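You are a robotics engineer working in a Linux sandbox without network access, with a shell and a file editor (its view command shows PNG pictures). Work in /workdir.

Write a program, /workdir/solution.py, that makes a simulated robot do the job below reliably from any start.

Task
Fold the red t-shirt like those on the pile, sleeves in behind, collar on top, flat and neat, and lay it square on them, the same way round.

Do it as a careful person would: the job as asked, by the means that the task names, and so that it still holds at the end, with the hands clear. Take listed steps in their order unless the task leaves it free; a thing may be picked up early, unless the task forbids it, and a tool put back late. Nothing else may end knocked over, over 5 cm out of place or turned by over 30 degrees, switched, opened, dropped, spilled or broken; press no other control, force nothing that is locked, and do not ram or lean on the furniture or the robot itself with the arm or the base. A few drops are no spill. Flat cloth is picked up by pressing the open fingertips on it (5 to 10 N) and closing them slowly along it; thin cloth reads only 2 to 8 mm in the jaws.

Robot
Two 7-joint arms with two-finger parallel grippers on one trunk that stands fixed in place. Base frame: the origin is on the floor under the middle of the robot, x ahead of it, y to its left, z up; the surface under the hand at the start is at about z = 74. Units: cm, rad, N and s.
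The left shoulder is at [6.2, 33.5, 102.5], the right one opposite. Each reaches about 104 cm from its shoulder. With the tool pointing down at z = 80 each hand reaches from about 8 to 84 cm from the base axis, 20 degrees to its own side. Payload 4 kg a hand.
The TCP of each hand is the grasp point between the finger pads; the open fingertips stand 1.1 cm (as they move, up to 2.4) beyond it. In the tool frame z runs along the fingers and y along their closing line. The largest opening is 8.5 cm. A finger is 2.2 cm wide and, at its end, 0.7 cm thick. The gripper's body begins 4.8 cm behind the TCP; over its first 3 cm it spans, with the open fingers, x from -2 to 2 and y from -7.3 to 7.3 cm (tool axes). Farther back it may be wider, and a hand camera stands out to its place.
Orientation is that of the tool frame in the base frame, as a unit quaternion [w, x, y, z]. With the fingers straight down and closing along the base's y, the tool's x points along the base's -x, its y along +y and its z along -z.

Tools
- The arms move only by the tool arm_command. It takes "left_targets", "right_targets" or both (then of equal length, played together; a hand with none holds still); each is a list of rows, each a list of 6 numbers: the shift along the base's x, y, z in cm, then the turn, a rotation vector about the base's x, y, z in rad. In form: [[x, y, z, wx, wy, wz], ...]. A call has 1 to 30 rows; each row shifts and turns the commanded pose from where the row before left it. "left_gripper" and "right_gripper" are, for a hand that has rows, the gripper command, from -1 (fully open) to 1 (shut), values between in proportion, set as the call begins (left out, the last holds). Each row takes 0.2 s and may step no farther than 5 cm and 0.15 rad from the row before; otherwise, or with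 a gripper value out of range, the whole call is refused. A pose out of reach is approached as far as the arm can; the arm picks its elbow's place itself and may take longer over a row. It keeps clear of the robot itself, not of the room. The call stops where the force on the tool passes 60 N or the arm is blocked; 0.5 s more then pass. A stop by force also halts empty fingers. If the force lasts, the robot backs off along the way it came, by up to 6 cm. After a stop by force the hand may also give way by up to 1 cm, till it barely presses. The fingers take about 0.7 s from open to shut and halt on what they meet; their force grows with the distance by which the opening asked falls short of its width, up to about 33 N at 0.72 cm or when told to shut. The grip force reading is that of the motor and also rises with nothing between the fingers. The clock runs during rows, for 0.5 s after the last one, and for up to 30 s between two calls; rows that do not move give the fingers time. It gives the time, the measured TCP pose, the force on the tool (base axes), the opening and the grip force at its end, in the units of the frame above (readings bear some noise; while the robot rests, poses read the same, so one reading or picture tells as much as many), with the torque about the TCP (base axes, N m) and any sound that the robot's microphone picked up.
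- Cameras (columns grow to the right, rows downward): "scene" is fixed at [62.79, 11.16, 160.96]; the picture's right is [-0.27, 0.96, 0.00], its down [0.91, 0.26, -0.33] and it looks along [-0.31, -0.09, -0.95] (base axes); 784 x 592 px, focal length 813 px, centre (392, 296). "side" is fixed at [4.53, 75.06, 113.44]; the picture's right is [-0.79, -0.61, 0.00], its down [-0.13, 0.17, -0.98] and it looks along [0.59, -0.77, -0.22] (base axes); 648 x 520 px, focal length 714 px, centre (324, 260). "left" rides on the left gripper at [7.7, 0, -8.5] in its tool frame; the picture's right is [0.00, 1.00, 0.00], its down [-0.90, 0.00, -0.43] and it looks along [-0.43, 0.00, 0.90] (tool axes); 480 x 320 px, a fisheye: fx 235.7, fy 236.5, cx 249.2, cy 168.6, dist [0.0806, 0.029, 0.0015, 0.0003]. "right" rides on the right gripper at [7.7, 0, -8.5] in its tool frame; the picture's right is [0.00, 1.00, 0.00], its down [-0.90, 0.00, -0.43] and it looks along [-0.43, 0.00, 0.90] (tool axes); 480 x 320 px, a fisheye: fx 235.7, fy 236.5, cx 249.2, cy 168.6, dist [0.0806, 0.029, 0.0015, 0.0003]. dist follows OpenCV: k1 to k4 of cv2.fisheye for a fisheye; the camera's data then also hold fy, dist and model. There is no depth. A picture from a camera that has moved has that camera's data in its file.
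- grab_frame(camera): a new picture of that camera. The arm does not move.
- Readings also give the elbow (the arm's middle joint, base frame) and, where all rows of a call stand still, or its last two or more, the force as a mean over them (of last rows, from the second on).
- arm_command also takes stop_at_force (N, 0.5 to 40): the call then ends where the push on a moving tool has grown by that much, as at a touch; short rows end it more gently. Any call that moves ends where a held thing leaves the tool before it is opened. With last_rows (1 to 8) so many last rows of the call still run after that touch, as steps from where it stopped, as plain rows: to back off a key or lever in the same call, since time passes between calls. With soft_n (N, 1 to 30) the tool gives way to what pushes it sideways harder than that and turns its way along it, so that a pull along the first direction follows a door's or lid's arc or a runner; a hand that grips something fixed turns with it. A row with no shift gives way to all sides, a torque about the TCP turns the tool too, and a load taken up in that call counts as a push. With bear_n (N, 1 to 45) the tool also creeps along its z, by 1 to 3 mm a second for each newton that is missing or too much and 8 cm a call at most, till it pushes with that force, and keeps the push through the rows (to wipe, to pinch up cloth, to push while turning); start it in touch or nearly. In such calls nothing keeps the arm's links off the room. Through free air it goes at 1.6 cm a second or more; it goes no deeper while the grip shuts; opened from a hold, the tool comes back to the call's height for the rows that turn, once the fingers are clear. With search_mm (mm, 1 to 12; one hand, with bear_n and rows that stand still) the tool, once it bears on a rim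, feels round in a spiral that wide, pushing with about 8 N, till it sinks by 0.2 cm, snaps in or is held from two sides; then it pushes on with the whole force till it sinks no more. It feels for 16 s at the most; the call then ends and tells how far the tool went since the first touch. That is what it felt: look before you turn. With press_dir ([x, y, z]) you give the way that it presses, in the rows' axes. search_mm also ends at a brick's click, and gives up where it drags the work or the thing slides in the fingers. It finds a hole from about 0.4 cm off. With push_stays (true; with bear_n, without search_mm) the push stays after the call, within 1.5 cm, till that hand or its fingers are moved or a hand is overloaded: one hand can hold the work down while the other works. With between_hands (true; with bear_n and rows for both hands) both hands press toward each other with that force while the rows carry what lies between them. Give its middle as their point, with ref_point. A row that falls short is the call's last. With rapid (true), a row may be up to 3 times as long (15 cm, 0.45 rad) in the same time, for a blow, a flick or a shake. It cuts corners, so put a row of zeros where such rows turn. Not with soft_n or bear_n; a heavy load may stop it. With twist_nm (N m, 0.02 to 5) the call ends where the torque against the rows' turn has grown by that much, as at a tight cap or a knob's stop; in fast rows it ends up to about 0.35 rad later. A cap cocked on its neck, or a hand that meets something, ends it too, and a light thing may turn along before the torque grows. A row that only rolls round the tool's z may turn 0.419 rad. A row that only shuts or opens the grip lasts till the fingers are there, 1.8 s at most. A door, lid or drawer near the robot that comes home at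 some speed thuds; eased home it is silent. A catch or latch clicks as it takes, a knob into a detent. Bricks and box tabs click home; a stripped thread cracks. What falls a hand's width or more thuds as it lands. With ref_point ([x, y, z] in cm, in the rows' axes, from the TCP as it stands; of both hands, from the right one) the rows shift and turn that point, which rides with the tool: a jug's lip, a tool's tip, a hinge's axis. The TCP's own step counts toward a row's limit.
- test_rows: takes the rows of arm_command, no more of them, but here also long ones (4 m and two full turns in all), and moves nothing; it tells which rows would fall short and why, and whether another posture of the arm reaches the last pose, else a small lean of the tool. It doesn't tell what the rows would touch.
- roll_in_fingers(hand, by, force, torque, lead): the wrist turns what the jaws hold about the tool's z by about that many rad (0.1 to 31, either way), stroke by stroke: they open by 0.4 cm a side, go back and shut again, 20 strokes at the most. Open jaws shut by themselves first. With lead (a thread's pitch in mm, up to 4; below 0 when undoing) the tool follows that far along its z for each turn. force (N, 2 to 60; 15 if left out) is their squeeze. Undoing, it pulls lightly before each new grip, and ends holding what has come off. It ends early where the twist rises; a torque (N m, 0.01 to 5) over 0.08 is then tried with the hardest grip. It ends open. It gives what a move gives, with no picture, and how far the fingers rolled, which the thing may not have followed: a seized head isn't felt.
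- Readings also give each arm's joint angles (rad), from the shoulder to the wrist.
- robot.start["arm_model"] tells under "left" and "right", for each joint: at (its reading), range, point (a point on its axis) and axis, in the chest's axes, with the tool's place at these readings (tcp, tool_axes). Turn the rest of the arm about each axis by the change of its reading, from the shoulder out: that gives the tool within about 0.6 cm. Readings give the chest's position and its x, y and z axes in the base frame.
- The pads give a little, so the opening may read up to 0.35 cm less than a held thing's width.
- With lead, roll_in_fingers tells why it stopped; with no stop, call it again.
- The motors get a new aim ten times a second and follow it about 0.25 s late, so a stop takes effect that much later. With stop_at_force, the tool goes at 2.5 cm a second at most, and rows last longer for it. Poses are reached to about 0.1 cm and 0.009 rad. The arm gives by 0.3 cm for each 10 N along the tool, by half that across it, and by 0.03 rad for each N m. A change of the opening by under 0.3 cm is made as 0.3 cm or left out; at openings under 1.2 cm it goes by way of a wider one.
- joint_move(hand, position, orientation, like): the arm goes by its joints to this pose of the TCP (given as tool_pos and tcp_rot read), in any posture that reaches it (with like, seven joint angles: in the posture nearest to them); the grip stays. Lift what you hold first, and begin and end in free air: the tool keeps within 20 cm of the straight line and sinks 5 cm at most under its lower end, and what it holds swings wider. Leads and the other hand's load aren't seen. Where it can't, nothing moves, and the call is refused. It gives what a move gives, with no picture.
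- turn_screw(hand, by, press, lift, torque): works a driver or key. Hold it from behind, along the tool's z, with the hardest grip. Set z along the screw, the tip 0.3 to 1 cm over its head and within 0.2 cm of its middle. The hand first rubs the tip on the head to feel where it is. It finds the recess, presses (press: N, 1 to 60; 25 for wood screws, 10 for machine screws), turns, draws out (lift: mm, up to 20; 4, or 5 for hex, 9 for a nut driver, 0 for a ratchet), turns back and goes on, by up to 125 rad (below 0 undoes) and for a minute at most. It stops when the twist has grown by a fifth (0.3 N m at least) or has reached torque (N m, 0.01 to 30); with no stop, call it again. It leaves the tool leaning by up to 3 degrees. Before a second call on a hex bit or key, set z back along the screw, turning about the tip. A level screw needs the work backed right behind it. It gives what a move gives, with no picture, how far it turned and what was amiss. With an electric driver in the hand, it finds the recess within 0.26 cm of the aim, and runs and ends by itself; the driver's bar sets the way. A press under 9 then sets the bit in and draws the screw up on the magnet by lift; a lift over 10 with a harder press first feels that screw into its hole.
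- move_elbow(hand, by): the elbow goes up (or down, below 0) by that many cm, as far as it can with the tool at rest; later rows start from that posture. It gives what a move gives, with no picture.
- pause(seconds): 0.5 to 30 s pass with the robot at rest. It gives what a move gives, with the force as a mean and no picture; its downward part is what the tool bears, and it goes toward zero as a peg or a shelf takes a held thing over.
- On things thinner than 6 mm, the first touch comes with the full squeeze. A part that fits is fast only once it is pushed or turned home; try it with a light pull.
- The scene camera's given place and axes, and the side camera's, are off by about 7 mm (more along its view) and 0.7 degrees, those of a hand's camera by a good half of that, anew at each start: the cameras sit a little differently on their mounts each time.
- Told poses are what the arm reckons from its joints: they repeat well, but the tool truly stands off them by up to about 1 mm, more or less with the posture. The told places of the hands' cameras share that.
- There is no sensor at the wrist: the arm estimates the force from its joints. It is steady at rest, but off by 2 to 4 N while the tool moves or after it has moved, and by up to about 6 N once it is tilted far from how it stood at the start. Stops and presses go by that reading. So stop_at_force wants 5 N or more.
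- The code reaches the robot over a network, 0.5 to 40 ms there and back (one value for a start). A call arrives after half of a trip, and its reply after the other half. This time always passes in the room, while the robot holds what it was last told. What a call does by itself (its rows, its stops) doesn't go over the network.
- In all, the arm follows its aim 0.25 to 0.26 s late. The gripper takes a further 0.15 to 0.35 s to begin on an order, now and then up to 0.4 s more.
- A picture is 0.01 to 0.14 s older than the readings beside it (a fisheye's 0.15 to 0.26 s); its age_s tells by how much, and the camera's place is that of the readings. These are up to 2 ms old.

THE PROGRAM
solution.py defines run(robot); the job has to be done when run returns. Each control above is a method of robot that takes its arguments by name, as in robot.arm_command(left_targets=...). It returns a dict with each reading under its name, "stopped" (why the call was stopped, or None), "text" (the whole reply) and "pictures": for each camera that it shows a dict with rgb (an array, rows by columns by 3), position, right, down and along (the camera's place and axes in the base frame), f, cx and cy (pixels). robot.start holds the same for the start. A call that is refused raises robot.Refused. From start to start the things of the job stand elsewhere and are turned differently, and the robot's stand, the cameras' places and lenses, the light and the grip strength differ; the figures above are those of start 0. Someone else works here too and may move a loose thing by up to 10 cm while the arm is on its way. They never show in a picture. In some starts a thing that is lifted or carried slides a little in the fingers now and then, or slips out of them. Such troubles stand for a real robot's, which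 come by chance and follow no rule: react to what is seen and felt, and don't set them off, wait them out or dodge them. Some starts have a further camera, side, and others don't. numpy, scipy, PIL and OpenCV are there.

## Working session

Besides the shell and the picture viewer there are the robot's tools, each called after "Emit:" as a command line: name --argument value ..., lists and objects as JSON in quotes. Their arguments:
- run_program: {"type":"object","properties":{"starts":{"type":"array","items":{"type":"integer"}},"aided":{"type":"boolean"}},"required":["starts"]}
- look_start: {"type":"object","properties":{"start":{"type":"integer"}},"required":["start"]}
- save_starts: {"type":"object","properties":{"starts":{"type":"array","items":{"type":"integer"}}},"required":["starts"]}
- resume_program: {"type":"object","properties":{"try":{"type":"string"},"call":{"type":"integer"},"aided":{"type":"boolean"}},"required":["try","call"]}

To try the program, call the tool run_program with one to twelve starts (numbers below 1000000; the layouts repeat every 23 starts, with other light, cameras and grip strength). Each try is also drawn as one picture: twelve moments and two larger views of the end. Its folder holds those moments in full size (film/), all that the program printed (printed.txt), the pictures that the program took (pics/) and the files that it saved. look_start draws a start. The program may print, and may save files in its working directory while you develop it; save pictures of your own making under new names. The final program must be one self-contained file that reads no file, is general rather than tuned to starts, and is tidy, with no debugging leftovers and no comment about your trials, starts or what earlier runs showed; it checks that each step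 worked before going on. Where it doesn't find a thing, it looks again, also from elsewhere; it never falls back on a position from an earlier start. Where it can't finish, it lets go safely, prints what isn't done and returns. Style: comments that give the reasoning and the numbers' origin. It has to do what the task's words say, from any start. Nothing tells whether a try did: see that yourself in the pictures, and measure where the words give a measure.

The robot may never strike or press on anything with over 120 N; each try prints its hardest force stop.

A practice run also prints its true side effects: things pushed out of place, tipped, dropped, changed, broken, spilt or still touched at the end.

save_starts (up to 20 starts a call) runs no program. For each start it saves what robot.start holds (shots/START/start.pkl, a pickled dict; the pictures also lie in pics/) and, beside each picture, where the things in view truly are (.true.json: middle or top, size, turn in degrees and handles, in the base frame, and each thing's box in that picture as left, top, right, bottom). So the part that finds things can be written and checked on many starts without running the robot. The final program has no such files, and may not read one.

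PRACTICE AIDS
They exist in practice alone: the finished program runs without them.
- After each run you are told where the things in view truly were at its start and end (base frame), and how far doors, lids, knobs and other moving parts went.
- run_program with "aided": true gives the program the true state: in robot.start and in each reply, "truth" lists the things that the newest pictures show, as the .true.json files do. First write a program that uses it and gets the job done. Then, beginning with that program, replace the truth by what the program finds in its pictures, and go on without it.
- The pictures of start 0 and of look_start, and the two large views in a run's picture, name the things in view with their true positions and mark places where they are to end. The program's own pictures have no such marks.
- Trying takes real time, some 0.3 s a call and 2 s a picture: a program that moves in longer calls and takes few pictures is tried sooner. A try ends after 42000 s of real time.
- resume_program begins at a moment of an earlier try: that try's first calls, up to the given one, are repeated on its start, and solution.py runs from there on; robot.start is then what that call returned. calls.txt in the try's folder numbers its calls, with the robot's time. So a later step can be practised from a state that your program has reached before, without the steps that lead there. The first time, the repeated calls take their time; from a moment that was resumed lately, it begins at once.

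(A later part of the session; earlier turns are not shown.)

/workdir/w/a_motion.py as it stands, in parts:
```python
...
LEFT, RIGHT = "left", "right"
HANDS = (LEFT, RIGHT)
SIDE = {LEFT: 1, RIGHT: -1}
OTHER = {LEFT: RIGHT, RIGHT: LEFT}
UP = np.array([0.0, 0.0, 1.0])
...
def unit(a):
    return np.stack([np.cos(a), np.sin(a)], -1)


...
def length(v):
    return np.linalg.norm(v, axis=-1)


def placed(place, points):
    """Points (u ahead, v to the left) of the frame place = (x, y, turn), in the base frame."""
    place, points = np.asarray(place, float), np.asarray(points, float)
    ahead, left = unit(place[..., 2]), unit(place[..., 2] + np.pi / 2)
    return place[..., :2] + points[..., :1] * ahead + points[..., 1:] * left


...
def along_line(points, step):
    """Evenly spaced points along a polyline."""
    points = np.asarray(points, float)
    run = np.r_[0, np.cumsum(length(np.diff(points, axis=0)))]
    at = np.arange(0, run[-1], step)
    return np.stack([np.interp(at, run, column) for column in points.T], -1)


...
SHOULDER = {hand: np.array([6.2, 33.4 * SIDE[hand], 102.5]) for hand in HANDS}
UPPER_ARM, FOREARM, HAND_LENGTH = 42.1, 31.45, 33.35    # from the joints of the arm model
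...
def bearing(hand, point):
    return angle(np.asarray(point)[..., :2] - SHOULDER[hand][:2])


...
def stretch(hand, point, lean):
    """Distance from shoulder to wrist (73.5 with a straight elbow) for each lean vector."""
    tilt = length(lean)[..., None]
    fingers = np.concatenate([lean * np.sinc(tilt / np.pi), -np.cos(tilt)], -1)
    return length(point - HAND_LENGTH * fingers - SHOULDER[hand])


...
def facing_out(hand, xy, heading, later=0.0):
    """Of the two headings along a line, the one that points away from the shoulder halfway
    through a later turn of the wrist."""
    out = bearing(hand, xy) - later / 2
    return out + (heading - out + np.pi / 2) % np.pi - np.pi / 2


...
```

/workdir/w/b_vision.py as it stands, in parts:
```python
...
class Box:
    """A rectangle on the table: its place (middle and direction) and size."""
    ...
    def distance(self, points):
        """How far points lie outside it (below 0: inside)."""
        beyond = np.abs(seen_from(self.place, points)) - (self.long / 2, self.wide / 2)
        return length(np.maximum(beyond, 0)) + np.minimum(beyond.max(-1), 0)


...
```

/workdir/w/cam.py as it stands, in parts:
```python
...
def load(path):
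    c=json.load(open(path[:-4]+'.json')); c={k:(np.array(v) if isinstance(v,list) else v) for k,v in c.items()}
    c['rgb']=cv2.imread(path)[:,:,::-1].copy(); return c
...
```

View /workdir/w/s.png

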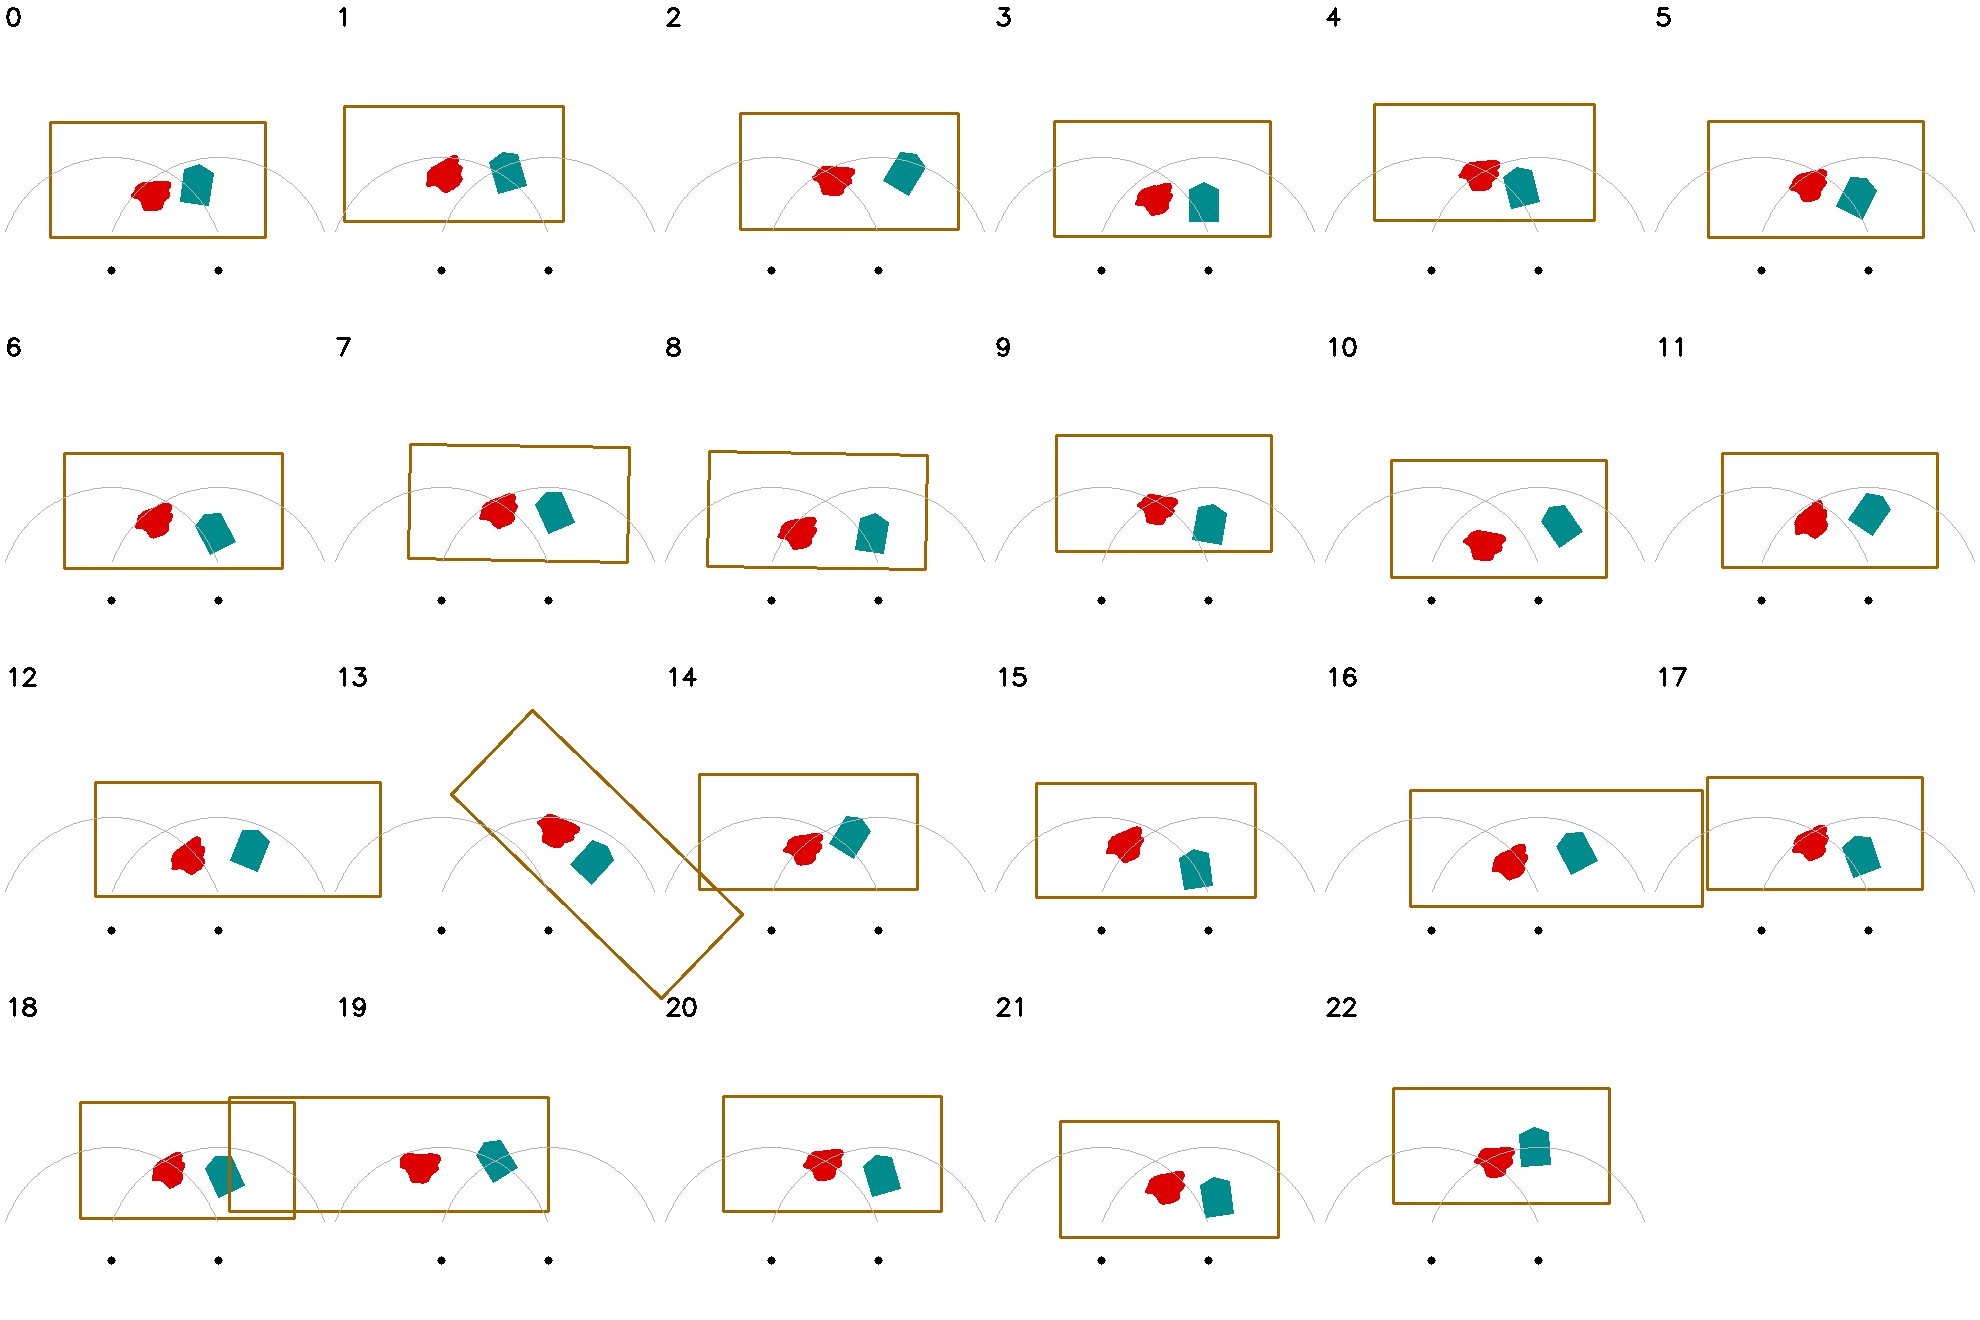

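```bash
cd /workdir/w; cp a_motion.py old3_a_motion.py; cp b_vision.py old3_b_vision.py; cp c_job.py old3_c_job.py
cat > p1.py <<'E'
import pickle,time,sys
exec(open('/workdir/w/old3_a_motion.py').read()); exec(open('/workdir/w/old3_b_vision.py').read())
HALF=21.5
def posture(hand, xy, height=0.0, closing=None, roll=0.0):
    tip = np.c_[xy, np.full(len(xy), 74.0 + height)]
    out = bearing(hand, xy)
    way = unit(out) if closing is None else unit(facing_out(hand, xy, closing + np.pi / 2))
    tilts = np.arange(0, 1.35, 0.05)
    leans = tilts[:, None, None] * way + (0 if closing is None else roll * unit(closing))
    need = stretch(hand, tip, leans)
    k = np.argmin(np.maximum(need, 70.5), 0); n=np.arange(len(xy))
    lean, need, tilt = leans[k, n], need[k, n], tilts[k]
    t=length(lean)[:,None]; fingers=np.c_[lean*np.sinc(t/np.pi),-np.cos(t)]
    wrist = tip - HAND_LENGTH * fingers
    arm = (wrist - SHOULDER[hand]) / need[:, None]
    along = np.minimum((need ** 2 + UPPER_ARM ** 2 - FOREARM ** 2) / (2 * need), UPPER_ARM)
    up = UP - arm * arm[:, 2:]; up/=length(up)[:,None]
    elbow = SHOULDER[hand] + along[:, None] * arm + np.sqrt(UPPER_ARM ** 2 - along ** 2)[:, None] * up
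    limb = np.concatenate([np.linspace(tip - 8 * fingers, wrist, 4), np.linspace(wrist, elbow, 5)[1:]])
    cost = (np.maximum(tilt - (0.6 if closing is None else 0.3), 0) / 0.25) ** 2 + np.maximum(need - 70.5, 0) ** 2 * 3 + (np.maximum(34 - need, 0) / 4) ** 2
    return cost, limb, tilt
def together(left, right):
    (a, p, _), (b, q, _) = left, right
    gap = length(p[:, None] - q).min((0, 1))
    crossed = (bearing(LEFT, q[3]) > bearing(LEFT, p[3])) & (bearing(RIGHT, q[3]) > bearing(RIGHT, p[3]))
    return a + b + (np.maximum(15 - gap, 0) / 1.5) ** 2 + 100 * crossed
def side_costs(places, side):
    inward = places[:, 2] - side * np.pi / 2
    P=lambda u,v: placed(places,(u,side*v))
    costs={}
    for a in HANDS:
        b=OTHER[a]; order=(lambda x,y:(x,y)) if a==LEFT else (lambda x,y:(y,x))
        cuff=posture(a,P(-7,21),0,inward-side*0.3)
        ends=together(*order(posture(a,P(-7,-2),2),posture(b,P(19.5,5.5),2)))
        for al in (0,.4,.8,1.15,1.5):
            costs[a,al]=ends+together(*order(cuff,posture(b,P(19.1+1.3*al,14.7-1.3*al),0,inward-side*al)))+ALPHA*al
    return costs
ALPHA=1.5
def pairc(places,u,v,h=0,closing=None,roll=0):
    return together(*[posture(hand,placed(places,(u,SIDE[hand]*v)),h,None if closing is None else places[:,2]+SIDE[hand]*closing,roll) for hand in HANDS])
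for k in range(23):
    try: d=pickle.load(open(f'/workdir/w/scenes/{k}.pkl','rb'))
    except: d=dict(hull=np.array([(27,-73),(97,-73),(97,63),(27,63)]),pile=np.array([47.5,-30.7,-.03]))
    (cx,cy),(w,h),a=cv2.minAreaRect(np.float32(d['hull'])); table=Box(np.array([cx,cy,np.radians(a)]),w,h); pile=Box(d['pile'],21.7,18)
    t0=time.time()
    places = np.stack(np.meshgrid(np.arange(34, 86, 2.0), np.arange(-60, 61, 2.0), np.arange(-1.4, 1.41, 0.1)), -1).reshape(-1, 3)
    outline = [(HALF + 2, 16), (0, 17), (-10, 24), (-HALF - 3, 9)]; cloth=outline + [(u, -v) for u, v in outline[::-1]]
    outline = along_line(cloth + cloth[:1], 7); cost=0.3*np.abs(places[:,2])
    for point in np.vstack([outline, outline[::3] / 2, [(0, 0)]]):
        spot = placed(places, point); room = np.minimum(-table.distance(spot), pile.distance(spot) - 1)
        cost += (np.maximum(4 - room, 0) / 2.5) ** 2 + 2 * np.maximum(0 - room, 0) ** 2
    keep=cost<40; places,cost=places[keep],cost[keep]
    parts=dict(room=cost,hem=pairc(places,20,13.5),top=pairc(places,-26,13.5,44),spread=pairc(places,-16,16.5,0,0),sh=pairc(places,-19,7.5,0,0),end=pairc(places,22,7.5,2),sides=pairc(places,16,8.5,0,-np.pi/2,.28))
    sc={s:side_costs(places,s) for s in (1,-1)}
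    for s in sc: parts['s%d'%s]=np.min(list(sc[s].values()),0)
    tot=sum(parts.values()); i=np.argmin(tot)
    print(k,places[i].round(1),'%.1f'%tot[i],' '.join('%s=%.1f'%(n,v[i]) for n,v in parts.items() if v[i]>.3),[min(sc[s],key=lambda q:sc[s][q][i]) for s in sc],keep.sum(),'%.1fs'%(time.time()-t0))
E
python3 p1.py
```

```text
0 [56.  18.   0.6] 3.2 room=0.4 spread=1.1 end=0.4 sides=0.6 s-1=0.7 [('right', 0), ('right', 0)] 7496 2.3s
1 [62. 30. -1.] 14.5 room=4.5 top=1.0 sh=1.0 sides=1.0 s1=7.0 [('left', 1.5), ('left', 0)] 7197 2.1s
2 [60.  -2.  -0.7] 3.5 sides=0.4 s1=2.9 [('left', 1.5), ('left', 0)] 9962 2.7s
3 [56.  12.   0.6] 0.7  [('right', 0), ('right', 0)] 8911 2.5s
4 [64.  22.  -0.9] 8.3 room=0.6 sides=1.4 s1=6.2 [('left', 1.5), ('left', 0)] 8083 1.7s
5 [56.  12.   0.6] 0.9 room=0.4 [('right', 0), ('right', 0)] 8401 1.7s
6 [54.  10.   0.7] 0.5  [('right', 0), ('right', 0)] 8643 1.7s
7 [60.   4.   0.8] 3.7 sides=1.0 s-1=2.4 [('right', 0), ('right', 1.5)] 7273 1.4s
8 [54.   8.   0.7] 0.5  [('right', 0), ('right', 0)] 10250 2.1s
9 [64.   4.  -0.8] 6.5 sides=1.4 s1=4.2 [('left', 1.5), ('left', 0)] 9387 1.9s
10 [52.   6.   0.7] 0.2  [('right', 0), ('right', 0)] 10629 2.0s
11 [54.   8.   0.8] 0.6 room=0.3 [('right', 0), ('right', 0)] 7467 1.4s
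12 [ 56.  -12.   -0.6] 0.7  [('left', 0), ('left', 0)] 8585 1.9s
13 [ 66.  -28.    0.9] 39.9 room=17.9 top=0.4 sh=0.4 sides=3.2 s-1=18.0 [('right', 0), ('right', 1.5)] 3434 0.8s
14 [60.  26.  -0.9] 6.6 room=1.0 s1=5.5 [('left', 1.5), ('left', 0)] 7948 1.6s
15 [56.  12.   0.6] 0.7  [('right', 0), ('right', 0)] 9990 2.6s
16 [52.  -6.  -0.7] 0.2  [('left', 0), ('left', 0)] 10202 2.9s
17 [58.  14.   0.6] 3.6 room=1.5 sides=0.6 s-1=1.2 [('right', 0), ('right', 0)] 8680 2.5s
18 [60.   4.   0.8] 3.7 sides=1.0 s-1=2.4 [('right', 0), ('right', 1.5)] 7421 2.0s
19 [60. 36. -1.] 32.2 room=16.0 top=2.6 sh=4.8 sides=0.4 s1=8.1 [('left', 1.5), ('left', 0)] 5604 1.4s
20 [64.   8.  -0.8] 6.7 sh=0.5 sides=1.0 s1=4.8 [('left', 1.5), ('left', 0)] 9038 2.3s
21 [52.   6.   0.7] 0.2  [('right', 0), ('right', 0)] 9383 2.1s
22 [68.  14.  -0.9] 13.3 room=1.2 sides=4.8 s1=7.1 [('left', 1.5), ('left', 0)] 5411 1.0s
```

```bash
cd /workdir/w; python3 - <<'E'
s=open('p1.py').read()
head=s[:s.index("for k in range(23):")]
open('p2.py','w').write(head+'''
ALPHA=float(sys.argv[1])
def roomc(places,half,table,pile):
    cloth=half
    outline = along_line(cloth + cloth[:1], 7); cost=0
    for point in np.vstack([outline, outline[::3] / 2, [(0, 0)]]):
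        spot = placed(places, point); room = np.minimum(-table.distance(spot), pile.distance(spot) - 1)
        cost = cost+(np.maximum(4 - room, 0) / 2.5) ** 2 + 2 * np.maximum(0 - room, 0) ** 2
    return cost
for k in map(int,sys.argv[2:]):
    try: d=pickle.load(open(f'/workdir/w/scenes/{k}.pkl','rb'))
    except: d=dict(hull=np.array([(27,-73),(97,-73),(97,63),(27,63)]),pile=np.array([47.5,-30.7,-.03]))
    (cx,cy),(w,h),a=cv2.minAreaRect(np.float32(d['hull'])); table=Box(np.array([cx,cy,np.radians(a)]),w,h); pile=Box(d['pile'],21.7,18)
    t0=time.time()
    places = np.stack(np.meshgrid(np.arange(34, 86, 2.0), np.arange(-60, 61, 2.0), np.arange(-1.4, 1.41, 0.1)), -1).reshape(-1, 3)
    half = [(HALF + 2, 16), (0, 17), (-10, 24), (-HALF - 3, 9)]
    cost=0.3*np.abs(places[:,2])+roomc(places,half + [(u, -v) for u, v in half[::-1]],table,pile)
    base=dict(room=cost,hem=pairc(places,20,13.5),top=pairc(places,-26,13.5,44),spread=pairc(places,-16,16.5,0,0))
    keep=sum(base.values())<30; places=places[keep]; base={n:v[keep] for n,v in base.items()}
    best=None
    for first in (1,-1):
        s1=side_costs(places,first)
        for drag in (0,4,8,12):
            p2=np.c_[placed(places,(0,first*drag)),places[:,2]]
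            parts=dict(base,sh=pairc(p2,-19,7.5,0,0),end=pairc(p2,22,7.5,2),sides=pairc(p2,16,8.5,0,-np.pi/2,.28),drag=np.full(len(p2),0.15*drag))
            parts['room2']=roomc(p2,[(23,first*9.5),(-22,first*9.5)],table,pile)
            parts['pull']=together(*sorted([posture(LEFT if first<0 else RIGHT,placed(p2,(-7,first*21)),4),posture(RIGHT if first<0 else LEFT,placed(p2,(19,first*15)),4)],key=lambda x:0)[::(1 if first<0 else -1)])
            s2=side_costs(p2,-first)
            parts['s1']=np.min(list(s1.values()),0); parts['s2']=np.min(list(s2.values()),0)
            tot=sum(parts.values()); i=np.argmin(tot)
            if best is None or tot[i]<best[0]: best=(tot[i],places[i].round(1),first,drag,' '.join('%s=%.1f'%(n,v[i]) for n,v in parts.items() if v[i]>.3),[min(sc,key=lambda q:sc[q][i]) for sc in (s1,s2)])
    print(k,'%.1f'%best[0],*best[1:],keep.sum(),'%.1fs'%(time.time()-t0),flush=True)
''')
E
(python3 p2.py 1.5 0 1 2 4 7 9 13 14 17 19 20 22 > /tmp/a.txt &  python3 p2.py 100 0 1 2 4 7 9 13 14 17 19 20 22 > /tmp/b.txt; wait); cat /tmp/a.txt; echo; cat /tmp/b.txt
```

```text
0 3.2 [56.  18.   0.6] 1 0 room=0.4 spread=1.1 end=0.4 sides=0.6 s2=0.7 [('right', 0), ('right', 0)] 4620 4.9s
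1 10.3 [66.  34.  -0.9] -1 8 room=0.3 top=1.4 drag=1.2 room2=0.3 s1=0.6 s2=6.2 [('left', 0.4), ('left', 1.5)] 2070 2.9s
2 1.8 [60.  -4.  -0.5] -1 8 drag=1.2 [('left', 0), ('left', 0)] 7624 6.7s
4 6.7 [66.  22.  -0.8] -1 8 sh=0.7 drag=1.2 s2=4.2 [('left', 0), ('left', 1.5)] 3879 3.9s
7 1.8 [60.   6.   0.6] 1 8 drag=1.2 [('right', 0), ('right', 0)] 5453 5.1s
9 4.6 [64.   4.  -0.8] -1 4 sides=0.6 drag=0.6 s2=2.9 [('left', 0), ('left', 1.5)] 5593 5.2s
13 12.3 [ 72.  -30.    0.9] 1 12 top=1.4 sides=0.6 drag=1.8 room2=0.4 s1=1.2 s2=6.2 [('right', 0.8), ('right', 1.5)] 1023 1.9s
14 5.8 [60.  26.  -0.8] -1 4 room=0.3 drag=0.6 s2=4.8 [('left', 0), ('left', 1.5)] 3450 3.5s
17 2.5 [60.  12.   0.7] 1 4 end=0.4 sides=1.0 drag=0.6 [('right', 0), ('right', 0)] 5465 4.9s
19 19.1 [64.  40.  -0.9] -1 8 room=1.3 top=3.2 spread=0.6 sh=1.4 drag=1.2 room2=1.9 s1=1.2 s2=8.0 [('left', 0.8), ('left', 1.5)] 1277 2.2s
20 5.0 [66.  10.  -0.8] -1 8 sides=0.4 drag=1.2 s2=2.9 [('left', 0), ('left', 1.5)] 5362 5.0s
22 8.5 [70.  10.  -0.8] -1 8 sh=0.3 sides=1.4 drag=1.2 room2=0.7 s2=4.2 [('left', 0), ('left', 1.5)] 3117 3.4s

0 3.2 [56.  18.   0.6] 1 0 room=0.4 spread=1.1 end=0.4 sides=0.6 s2=0.7 [('right', 0), ('right', 0)] 4620 4.8s
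1 36.6 [62.  26.   0.5] 1 0 room=8.9 hem=3.2 end=9.0 sides=4.8 s1=10.3 s2=0.3 [('right', 0), ('right', 0)] 2070 2.8s
2 1.8 [60.  -4.  -0.5] -1 8 drag=1.2 [('left', 0), ('left', 0)] 7624 6.8s
4 12.2 [64.  16.   0.5] 1 8 room=1.7 hem=1.0 end=2.6 sides=2.6 drag=1.2 room2=0.8 s2=2.5 [('right', 0), ('right', 0)] 3879 3.9s
7 1.8 [60.   6.   0.6] 1 8 drag=1.2 [('right', 0), ('right', 0)] 5453 4.9s
9 6.9 [66.   2.   1.1] 1 12 room=0.5 hem=0.6 sh=0.7 end=0.4 sides=1.4 drag=1.8 room2=1.2 [('right', 0), ('right', 0)] 5593 5.2s
13 114.6 [ 68.  -30.    1.1] 1 8 room=5.6 top=2.6 sh=1.0 end=7.4 sides=0.6 drag=1.2 room2=4.1 s2=91.9 [('right', 0), ('right', 0.8)] 1023 2.0s
14 11.5 [58.  22.   0.6] 1 4 room=4.4 hem=0.6 spread=0.8 end=2.0 sides=2.0 drag=0.6 s2=0.8 [('right', 0), ('right', 0)] 3450 3.5s
17 2.5 [60.  12.   0.7] 1 4 end=0.4 sides=1.0 drag=0.6 [('right', 0), ('right', 0)] 5465 4.9s
19 87.7 [64.  34.  -1.2] -1 12 room=11.5 top=4.8 spread=3.2 sh=4.0 end=6.5 drag=1.8 room2=4.5 pull=3.5 s2=47.8 [('left', 0), ('left', 0.4)] 1277 2.2s
20 6.9 [64.  10.   0.6] 1 8 room=0.6 hem=0.4 end=0.6 sides=1.4 drag=1.2 room2=0.7 s2=1.9 [('right', 0), ('right', 0)] 5362 4.9s
22 18.0 [68.  12.  -1.4] -1 12 room=0.7 top=0.6 spread=3.6 sh=0.6 end=5.8 sides=0.6 drag=1.8 room2=1.5 s2=2.8 [('left', 0), ('left', 0)] 3117 3.4s
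```

```bash
cd /workdir; ls; ls w; wc -l w/a_motion.py w/b_vision.py w/c_job.py; cat w/build.sh; cat w/a_motion.py
```

```text
pics
runs
shots
solution.py
start0
w
a_motion.py
b_vision.py
build.sh
c_job.py
cam.py
crop.py
e2.py
e3.py
lib0.py
m_scene0.png
m_scene1.png
mock.py
mock2.py
mock3.py
mont.py
o1.png
o1.py
old2_a_motion.py
old2_c_job.py
old3_a_motion.py
old3_b_vision.py
old3_c_job.py
old_c_job.py
p1.py
p2.py
ps.log
red.py
s.png
s2.png
scenes
sheet.py
t1.py
t2.py
t3.py
t4.py
t5.py
t6.py
t7.py
t8.py
t9.py
v6.py
v6b.py
x_b4.py
x_b5.py
x_b6.py
x_cal.py
x_e1.py
x_e2.py
x_log.py
x_p1.py
x_res.py
x_survey.py
x_under.py
x_var.py
z1.png
z1.py
  217 w/a_motion.py
  288 w/b_vision.py
  732 w/c_job.py
 1237 total
#!/bin/bash
# build.sh minutes extra-files...
m=$1; shift
cd /workdir/w; cat a_motion.py b_vision.py c_job.py x_log.py "$@" > /workdir/solution.py
echo "DEADLINE=$(( $(date +%s) + m*60 ))" >> /workdir/solution.py
import cv2
import numpy as np
from scipy.spatial.transform import Rotation

LEFT, RIGHT = "left", "right"
HANDS = (LEFT, RIGHT)
SIDE = {LEFT: 1, RIGHT: -1}
OTHER = {LEFT: RIGHT, RIGHT: LEFT}
UP = np.array([0.0, 0.0, 1.0])


class Mishap(Exception):
    """A step did not work as planned; the job goes on from a fresh look."""


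# ---------------------------------------------------------------- plane geometry

def unit(a):
    return np.stack([np.cos(a), np.sin(a)], -1)


def angle(v):
    v = np.asarray(v)
    return np.arctan2(v[..., 1], v[..., 0])


def wrap(a):
    return (a + np.pi) % (2 * np.pi) - np.pi


def length(v):
    return np.linalg.norm(v, axis=-1)


def placed(place, points):
    """Points (u ahead, v to the left) of the frame place = (x, y, turn), in the base frame."""
    place, points = np.asarray(place, float), np.asarray(points, float)
    ahead, left = unit(place[..., 2]), unit(place[..., 2] + np.pi / 2)
    return place[..., :2] + points[..., :1] * ahead + points[..., 1:] * left


def seen_from(place, points):
    """The inverse of placed."""
    d = np.asarray(points, float) - place[:2]
    return np.stack([d @ unit(place[2]), d @ unit(place[2] + np.pi / 2)], -1)


def lattice(us, vs):
    return np.stack(np.meshgrid(us, vs, indexing="ij"), -1)


def along_line(points, step):
    """Evenly spaced points along a polyline."""
    points = np.asarray(points, float)
    run = np.r_[0, np.cumsum(length(np.diff(points, axis=0)))]
    at = np.arange(0, run[-1], step)
    return np.stack([np.interp(at, run, column) for column in points.T], -1)


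# ---------------------------------------------------------------- the arms
# A pose is (x, y, z, heading, lean x, lean y): the place of the shut fingertips, the compass
# direction of the camera's side of the hand, and how far the fingers point away from straight down.

SHOULDER = {hand: np.array([6.2, 33.4 * SIDE[hand], 102.5]) for hand in HANDS}
UPPER_ARM, FOREARM, HAND_LENGTH = 42.1, 31.45, 33.35    # from the joints of the arm model
TIP = 2.4                                               # shut fingertips beyond the TCP
CAMERA = np.array([7.7, 0.0, -8.5 - TIP])               # from the fingertips, in tool axes
WIDE_OPEN = 8.5


def tool_axes(pose):
    c, s = unit(pose[3])
    straight_down = np.array([[c, s, 0], [s, -c, 0], [0, 0, -1.0]])
    return Rotation.from_rotvec([pose[5], -pose[4], 0]).as_matrix() @ straight_down


def bearing(hand, point):
    return angle(np.asarray(point)[..., :2] - SHOULDER[hand][:2])


def raised(pose, by):
    return pose + np.array([0, 0, by, 0, 0, 0])


def stretch(hand, point, lean):
    """Distance from shoulder to wrist (73.5 with a straight elbow) for each lean vector."""
    tilt = length(lean)[..., None]
    fingers = np.concatenate([lean * np.sinc(tilt / np.pi), -np.cos(tilt)], -1)
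    return length(point - HAND_LENGTH * fingers - SHOULDER[hand])


def in_air(hand, xy, z, heading, lean=(0.0, 0.0)):
    """The pose at a point with the given lean, changed along the arm as little as reach allows."""
    point, extra = np.r_[xy, z], np.arange(-0.9, 1.8, 0.01)
    leans = lean + extra[:, None] * unit(bearing(hand, xy))
    need = stretch(hand, point, leans)
    beyond = np.maximum(need - max(69.0, need.min() + 0.6), 0) + np.maximum(33 - need, 0)
    return np.r_[point, heading, leans[np.argmin(beyond + np.abs(extra))]]


def facing_out(hand, xy, heading, later=0.0):
    """Of the two headings along a line, the one that points away from the shoulder halfway
    through a later turn of the wrist."""
    out = bearing(hand, xy) - later / 2
    return out + (heading - out + np.pi / 2) % np.pi - np.pi / 2


def on_cloth(hand, xy, z, heading, opening, lean=np.zeros(2)):
    """The pose that sets the open fingers down at height z, or None if out of reach.

    To reach farther the hand adds to the given lean only square to its closing line, which keeps
    both tips at their heights; where that is not enough, its heading gives way toward the arm's.
    """
    pitch, roll = lean @ unit(heading), lean @ unit(heading + np.pi / 2)
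    short = np.interp(opening, [0, 2, 4, 6, 8.5], [0, 0.05, 0.23, 0.55, 1.3])    # open fingers are shorter
    z += (opening / 2 + 0.35) * abs(np.sin(roll)) - short
    off = heading - bearing(hand, xy)
    way = 1 if abs(off) < np.pi / 2 else -1
    for share, most in ((0, 0.6), (0.25, 0.6), (0.5, 0.6), (0.75, 0.7), (1, 1.1)):
        turned = heading - share * ((off + np.pi / 2) % np.pi - np.pi / 2)
        # Leaning back by over 0.6 rad would bring the camera down on the table.
        for tilt in way * np.arange(way * pitch, most if way > 0 else 0.6, 0.02):
            # A leaning finger, 2.2 cm wide, stands on one corner.
            point = np.r_[xy + 0.5 * np.clip(4 * tilt, -1, 1) * unit(turned), z + 1.1 * abs(np.sin(tilt))]
            lean = tilt * unit(turned) + roll * unit(turned + np.pi / 2)
            if max(stretch(hand, point + dz * UP, lean) for dz in (0, 3)) < 71:
                return np.r_[point, turned, lean]
    return None


class Arms:
    """Moves the hands through poses and keeps track of where they were sent."""

    def __init__(self, robot):
        self.robot, self.reading = robot, robot.start
        self.aim = {hand: self.unwound(hand) for hand in HANDS}
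        self.mount = {hand: np.zeros(6) for hand in HANDS}

    def unwound(self, hand):
        """The measured pose; the last joint tells which way round its heading is wound."""
        wound = -SIDE[hand] * self.reading[hand + "_joint angles"][6]
        return self.measured(hand, bearing(hand, self.reading[hand + "_tool_pos"]) + wound)

    def untangle(self):
        """An arm whose shoulder is turned round backward soon meets its limits: turn it forward."""
        for hand in HANDS:
            if abs(self.reading[hand + "_joint angles"][0]) > 1.5:
                pose = np.r_[SHOULDER[hand] + (40, 0, 4), 0, 0, 0]
                turn = np.roll(Rotation.from_matrix(tool_axes(pose)).as_quat(), 1)
                self.reading = self.robot.joint_move(hand=hand, position=(pose[:3] + TIP * UP).tolist(),
                                                     orientation=turn.tolist(), like=[0, 0.35, 0, 1.45, 0, 1.4, 0])
                self.aim[hand] = self.unwound(hand)

    def measured(self, hand, heading):
        axes = Rotation.from_quat(np.roll(self.reading[hand + "_tcp_rot"], -1)).as_matrix()
        fingers = axes[:, 2]
        lean = unit(angle(fingers)) * np.arccos(np.clip(-fingers[2], -1, 1))
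        upright = Rotation.from_rotvec([-lean[1], lean[0], 0]).apply(axes[:, 0])
        tip = self.reading[hand + "_tool_pos"] + TIP * fingers
        return np.r_[tip, heading + wrap(angle(upright) - heading), lean]

    def opening(self, hand):
        return self.reading[hand + "_gripper_width"]

    @staticmethod
    def rows(start, end, count):
        poses = np.linspace(start, end, count + 1)
        axes = np.array([tool_axes(pose) for pose in poses])
        shifts = np.diff(poses[:, :3] - TIP * axes[:, :, 2], axis=0)
        turns = Rotation.from_matrix(axes[1:] @ axes[:-1].transpose(0, 2, 1)).as_rotvec()
        return np.hstack([shifts, turns])

    def move(self, paths, opening=None, **options):
        """Takes each hand through its list of poses, all in step; opening is set at the start."""
        rows, sent = {hand: [] for hand in paths}, {hand: [self.aim[hand]] for hand in paths}
        for poses in zip(*paths.values()):
            count = 1
            while True:
                leg = {h: self.rows(sent[h][-1], pose, count) for h, pose in zip(paths, poses)}
                every = np.vstack(list(leg.values()))
                excess = max(length(every[:, :3]).max() / 4.95, length(every[:, 3:]).max() / 0.148)
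                if excess <= 1:
                    break
                count = max(count + 1, int(count * excess))
            for hand, pose in zip(paths, poses):
                rows[hand] += leg[hand].tolist()
                sent[hand] += list(np.linspace(sent[hand][-1], pose, count + 1)[1:])
        total = len(sent[hand]) - 1
        if opening is not None:
            options.update({hand + "_gripper": 1 - 2 * opening / WIDE_OPEN for hand in paths})
        for first in range(0, total, 30):
            last = min(first + 30, total)
            targets = {hand + "_targets": rows[hand][first:last] for hand in paths}
            self.reading = self.robot.arm_command(**targets, **options)
            trouble = self.reading["stopped"] or ("out of reach" in self.reading["text"] and "out of reach")
            for hand in paths:
                goal = sent[hand][last]
                reached = self.measured(hand, (sent[hand][first][3] + goal[3]) / 2)
                if length(reached[:3] - goal[:3]) > 2:
                    trouble = trouble or "the %s hand fell short" % hand
            for hand in paths:
                passed = np.array(sent[hand][first:last + 1])
                nearest = passed[np.argmin(length(passed[:, :3] - self.reading[hand + "_tool_pos"]))]
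                self.aim[hand] = self.measured(hand, nearest[3]) if trouble else passed[-1]
            if trouble:
                raise Mishap(trouble)

    def picture(self, hand):
        """A picture by this hand's camera, with balls that cover the other arm."""
        shot = dict(self.robot.grab_frame(camera=hand)["pictures"][hand], hand=hand)
        pose = self.aim[OTHER[hand]]
        axes = tool_axes(pose)
        limb = [pose[:3] - 4 * axes[:, 2], pose[:3] - HAND_LENGTH * axes[:, 2],
                self.reading[OTHER[hand] + "_elbow"], SHOULDER[OTHER[hand]]]
        shot["balls"] = [(point, 7.5) for point in along_line(limb, 7)] + [(pose[:3] + axes @ CAMERA, 5)]
        return remounted(shot, self.mount[hand])
```

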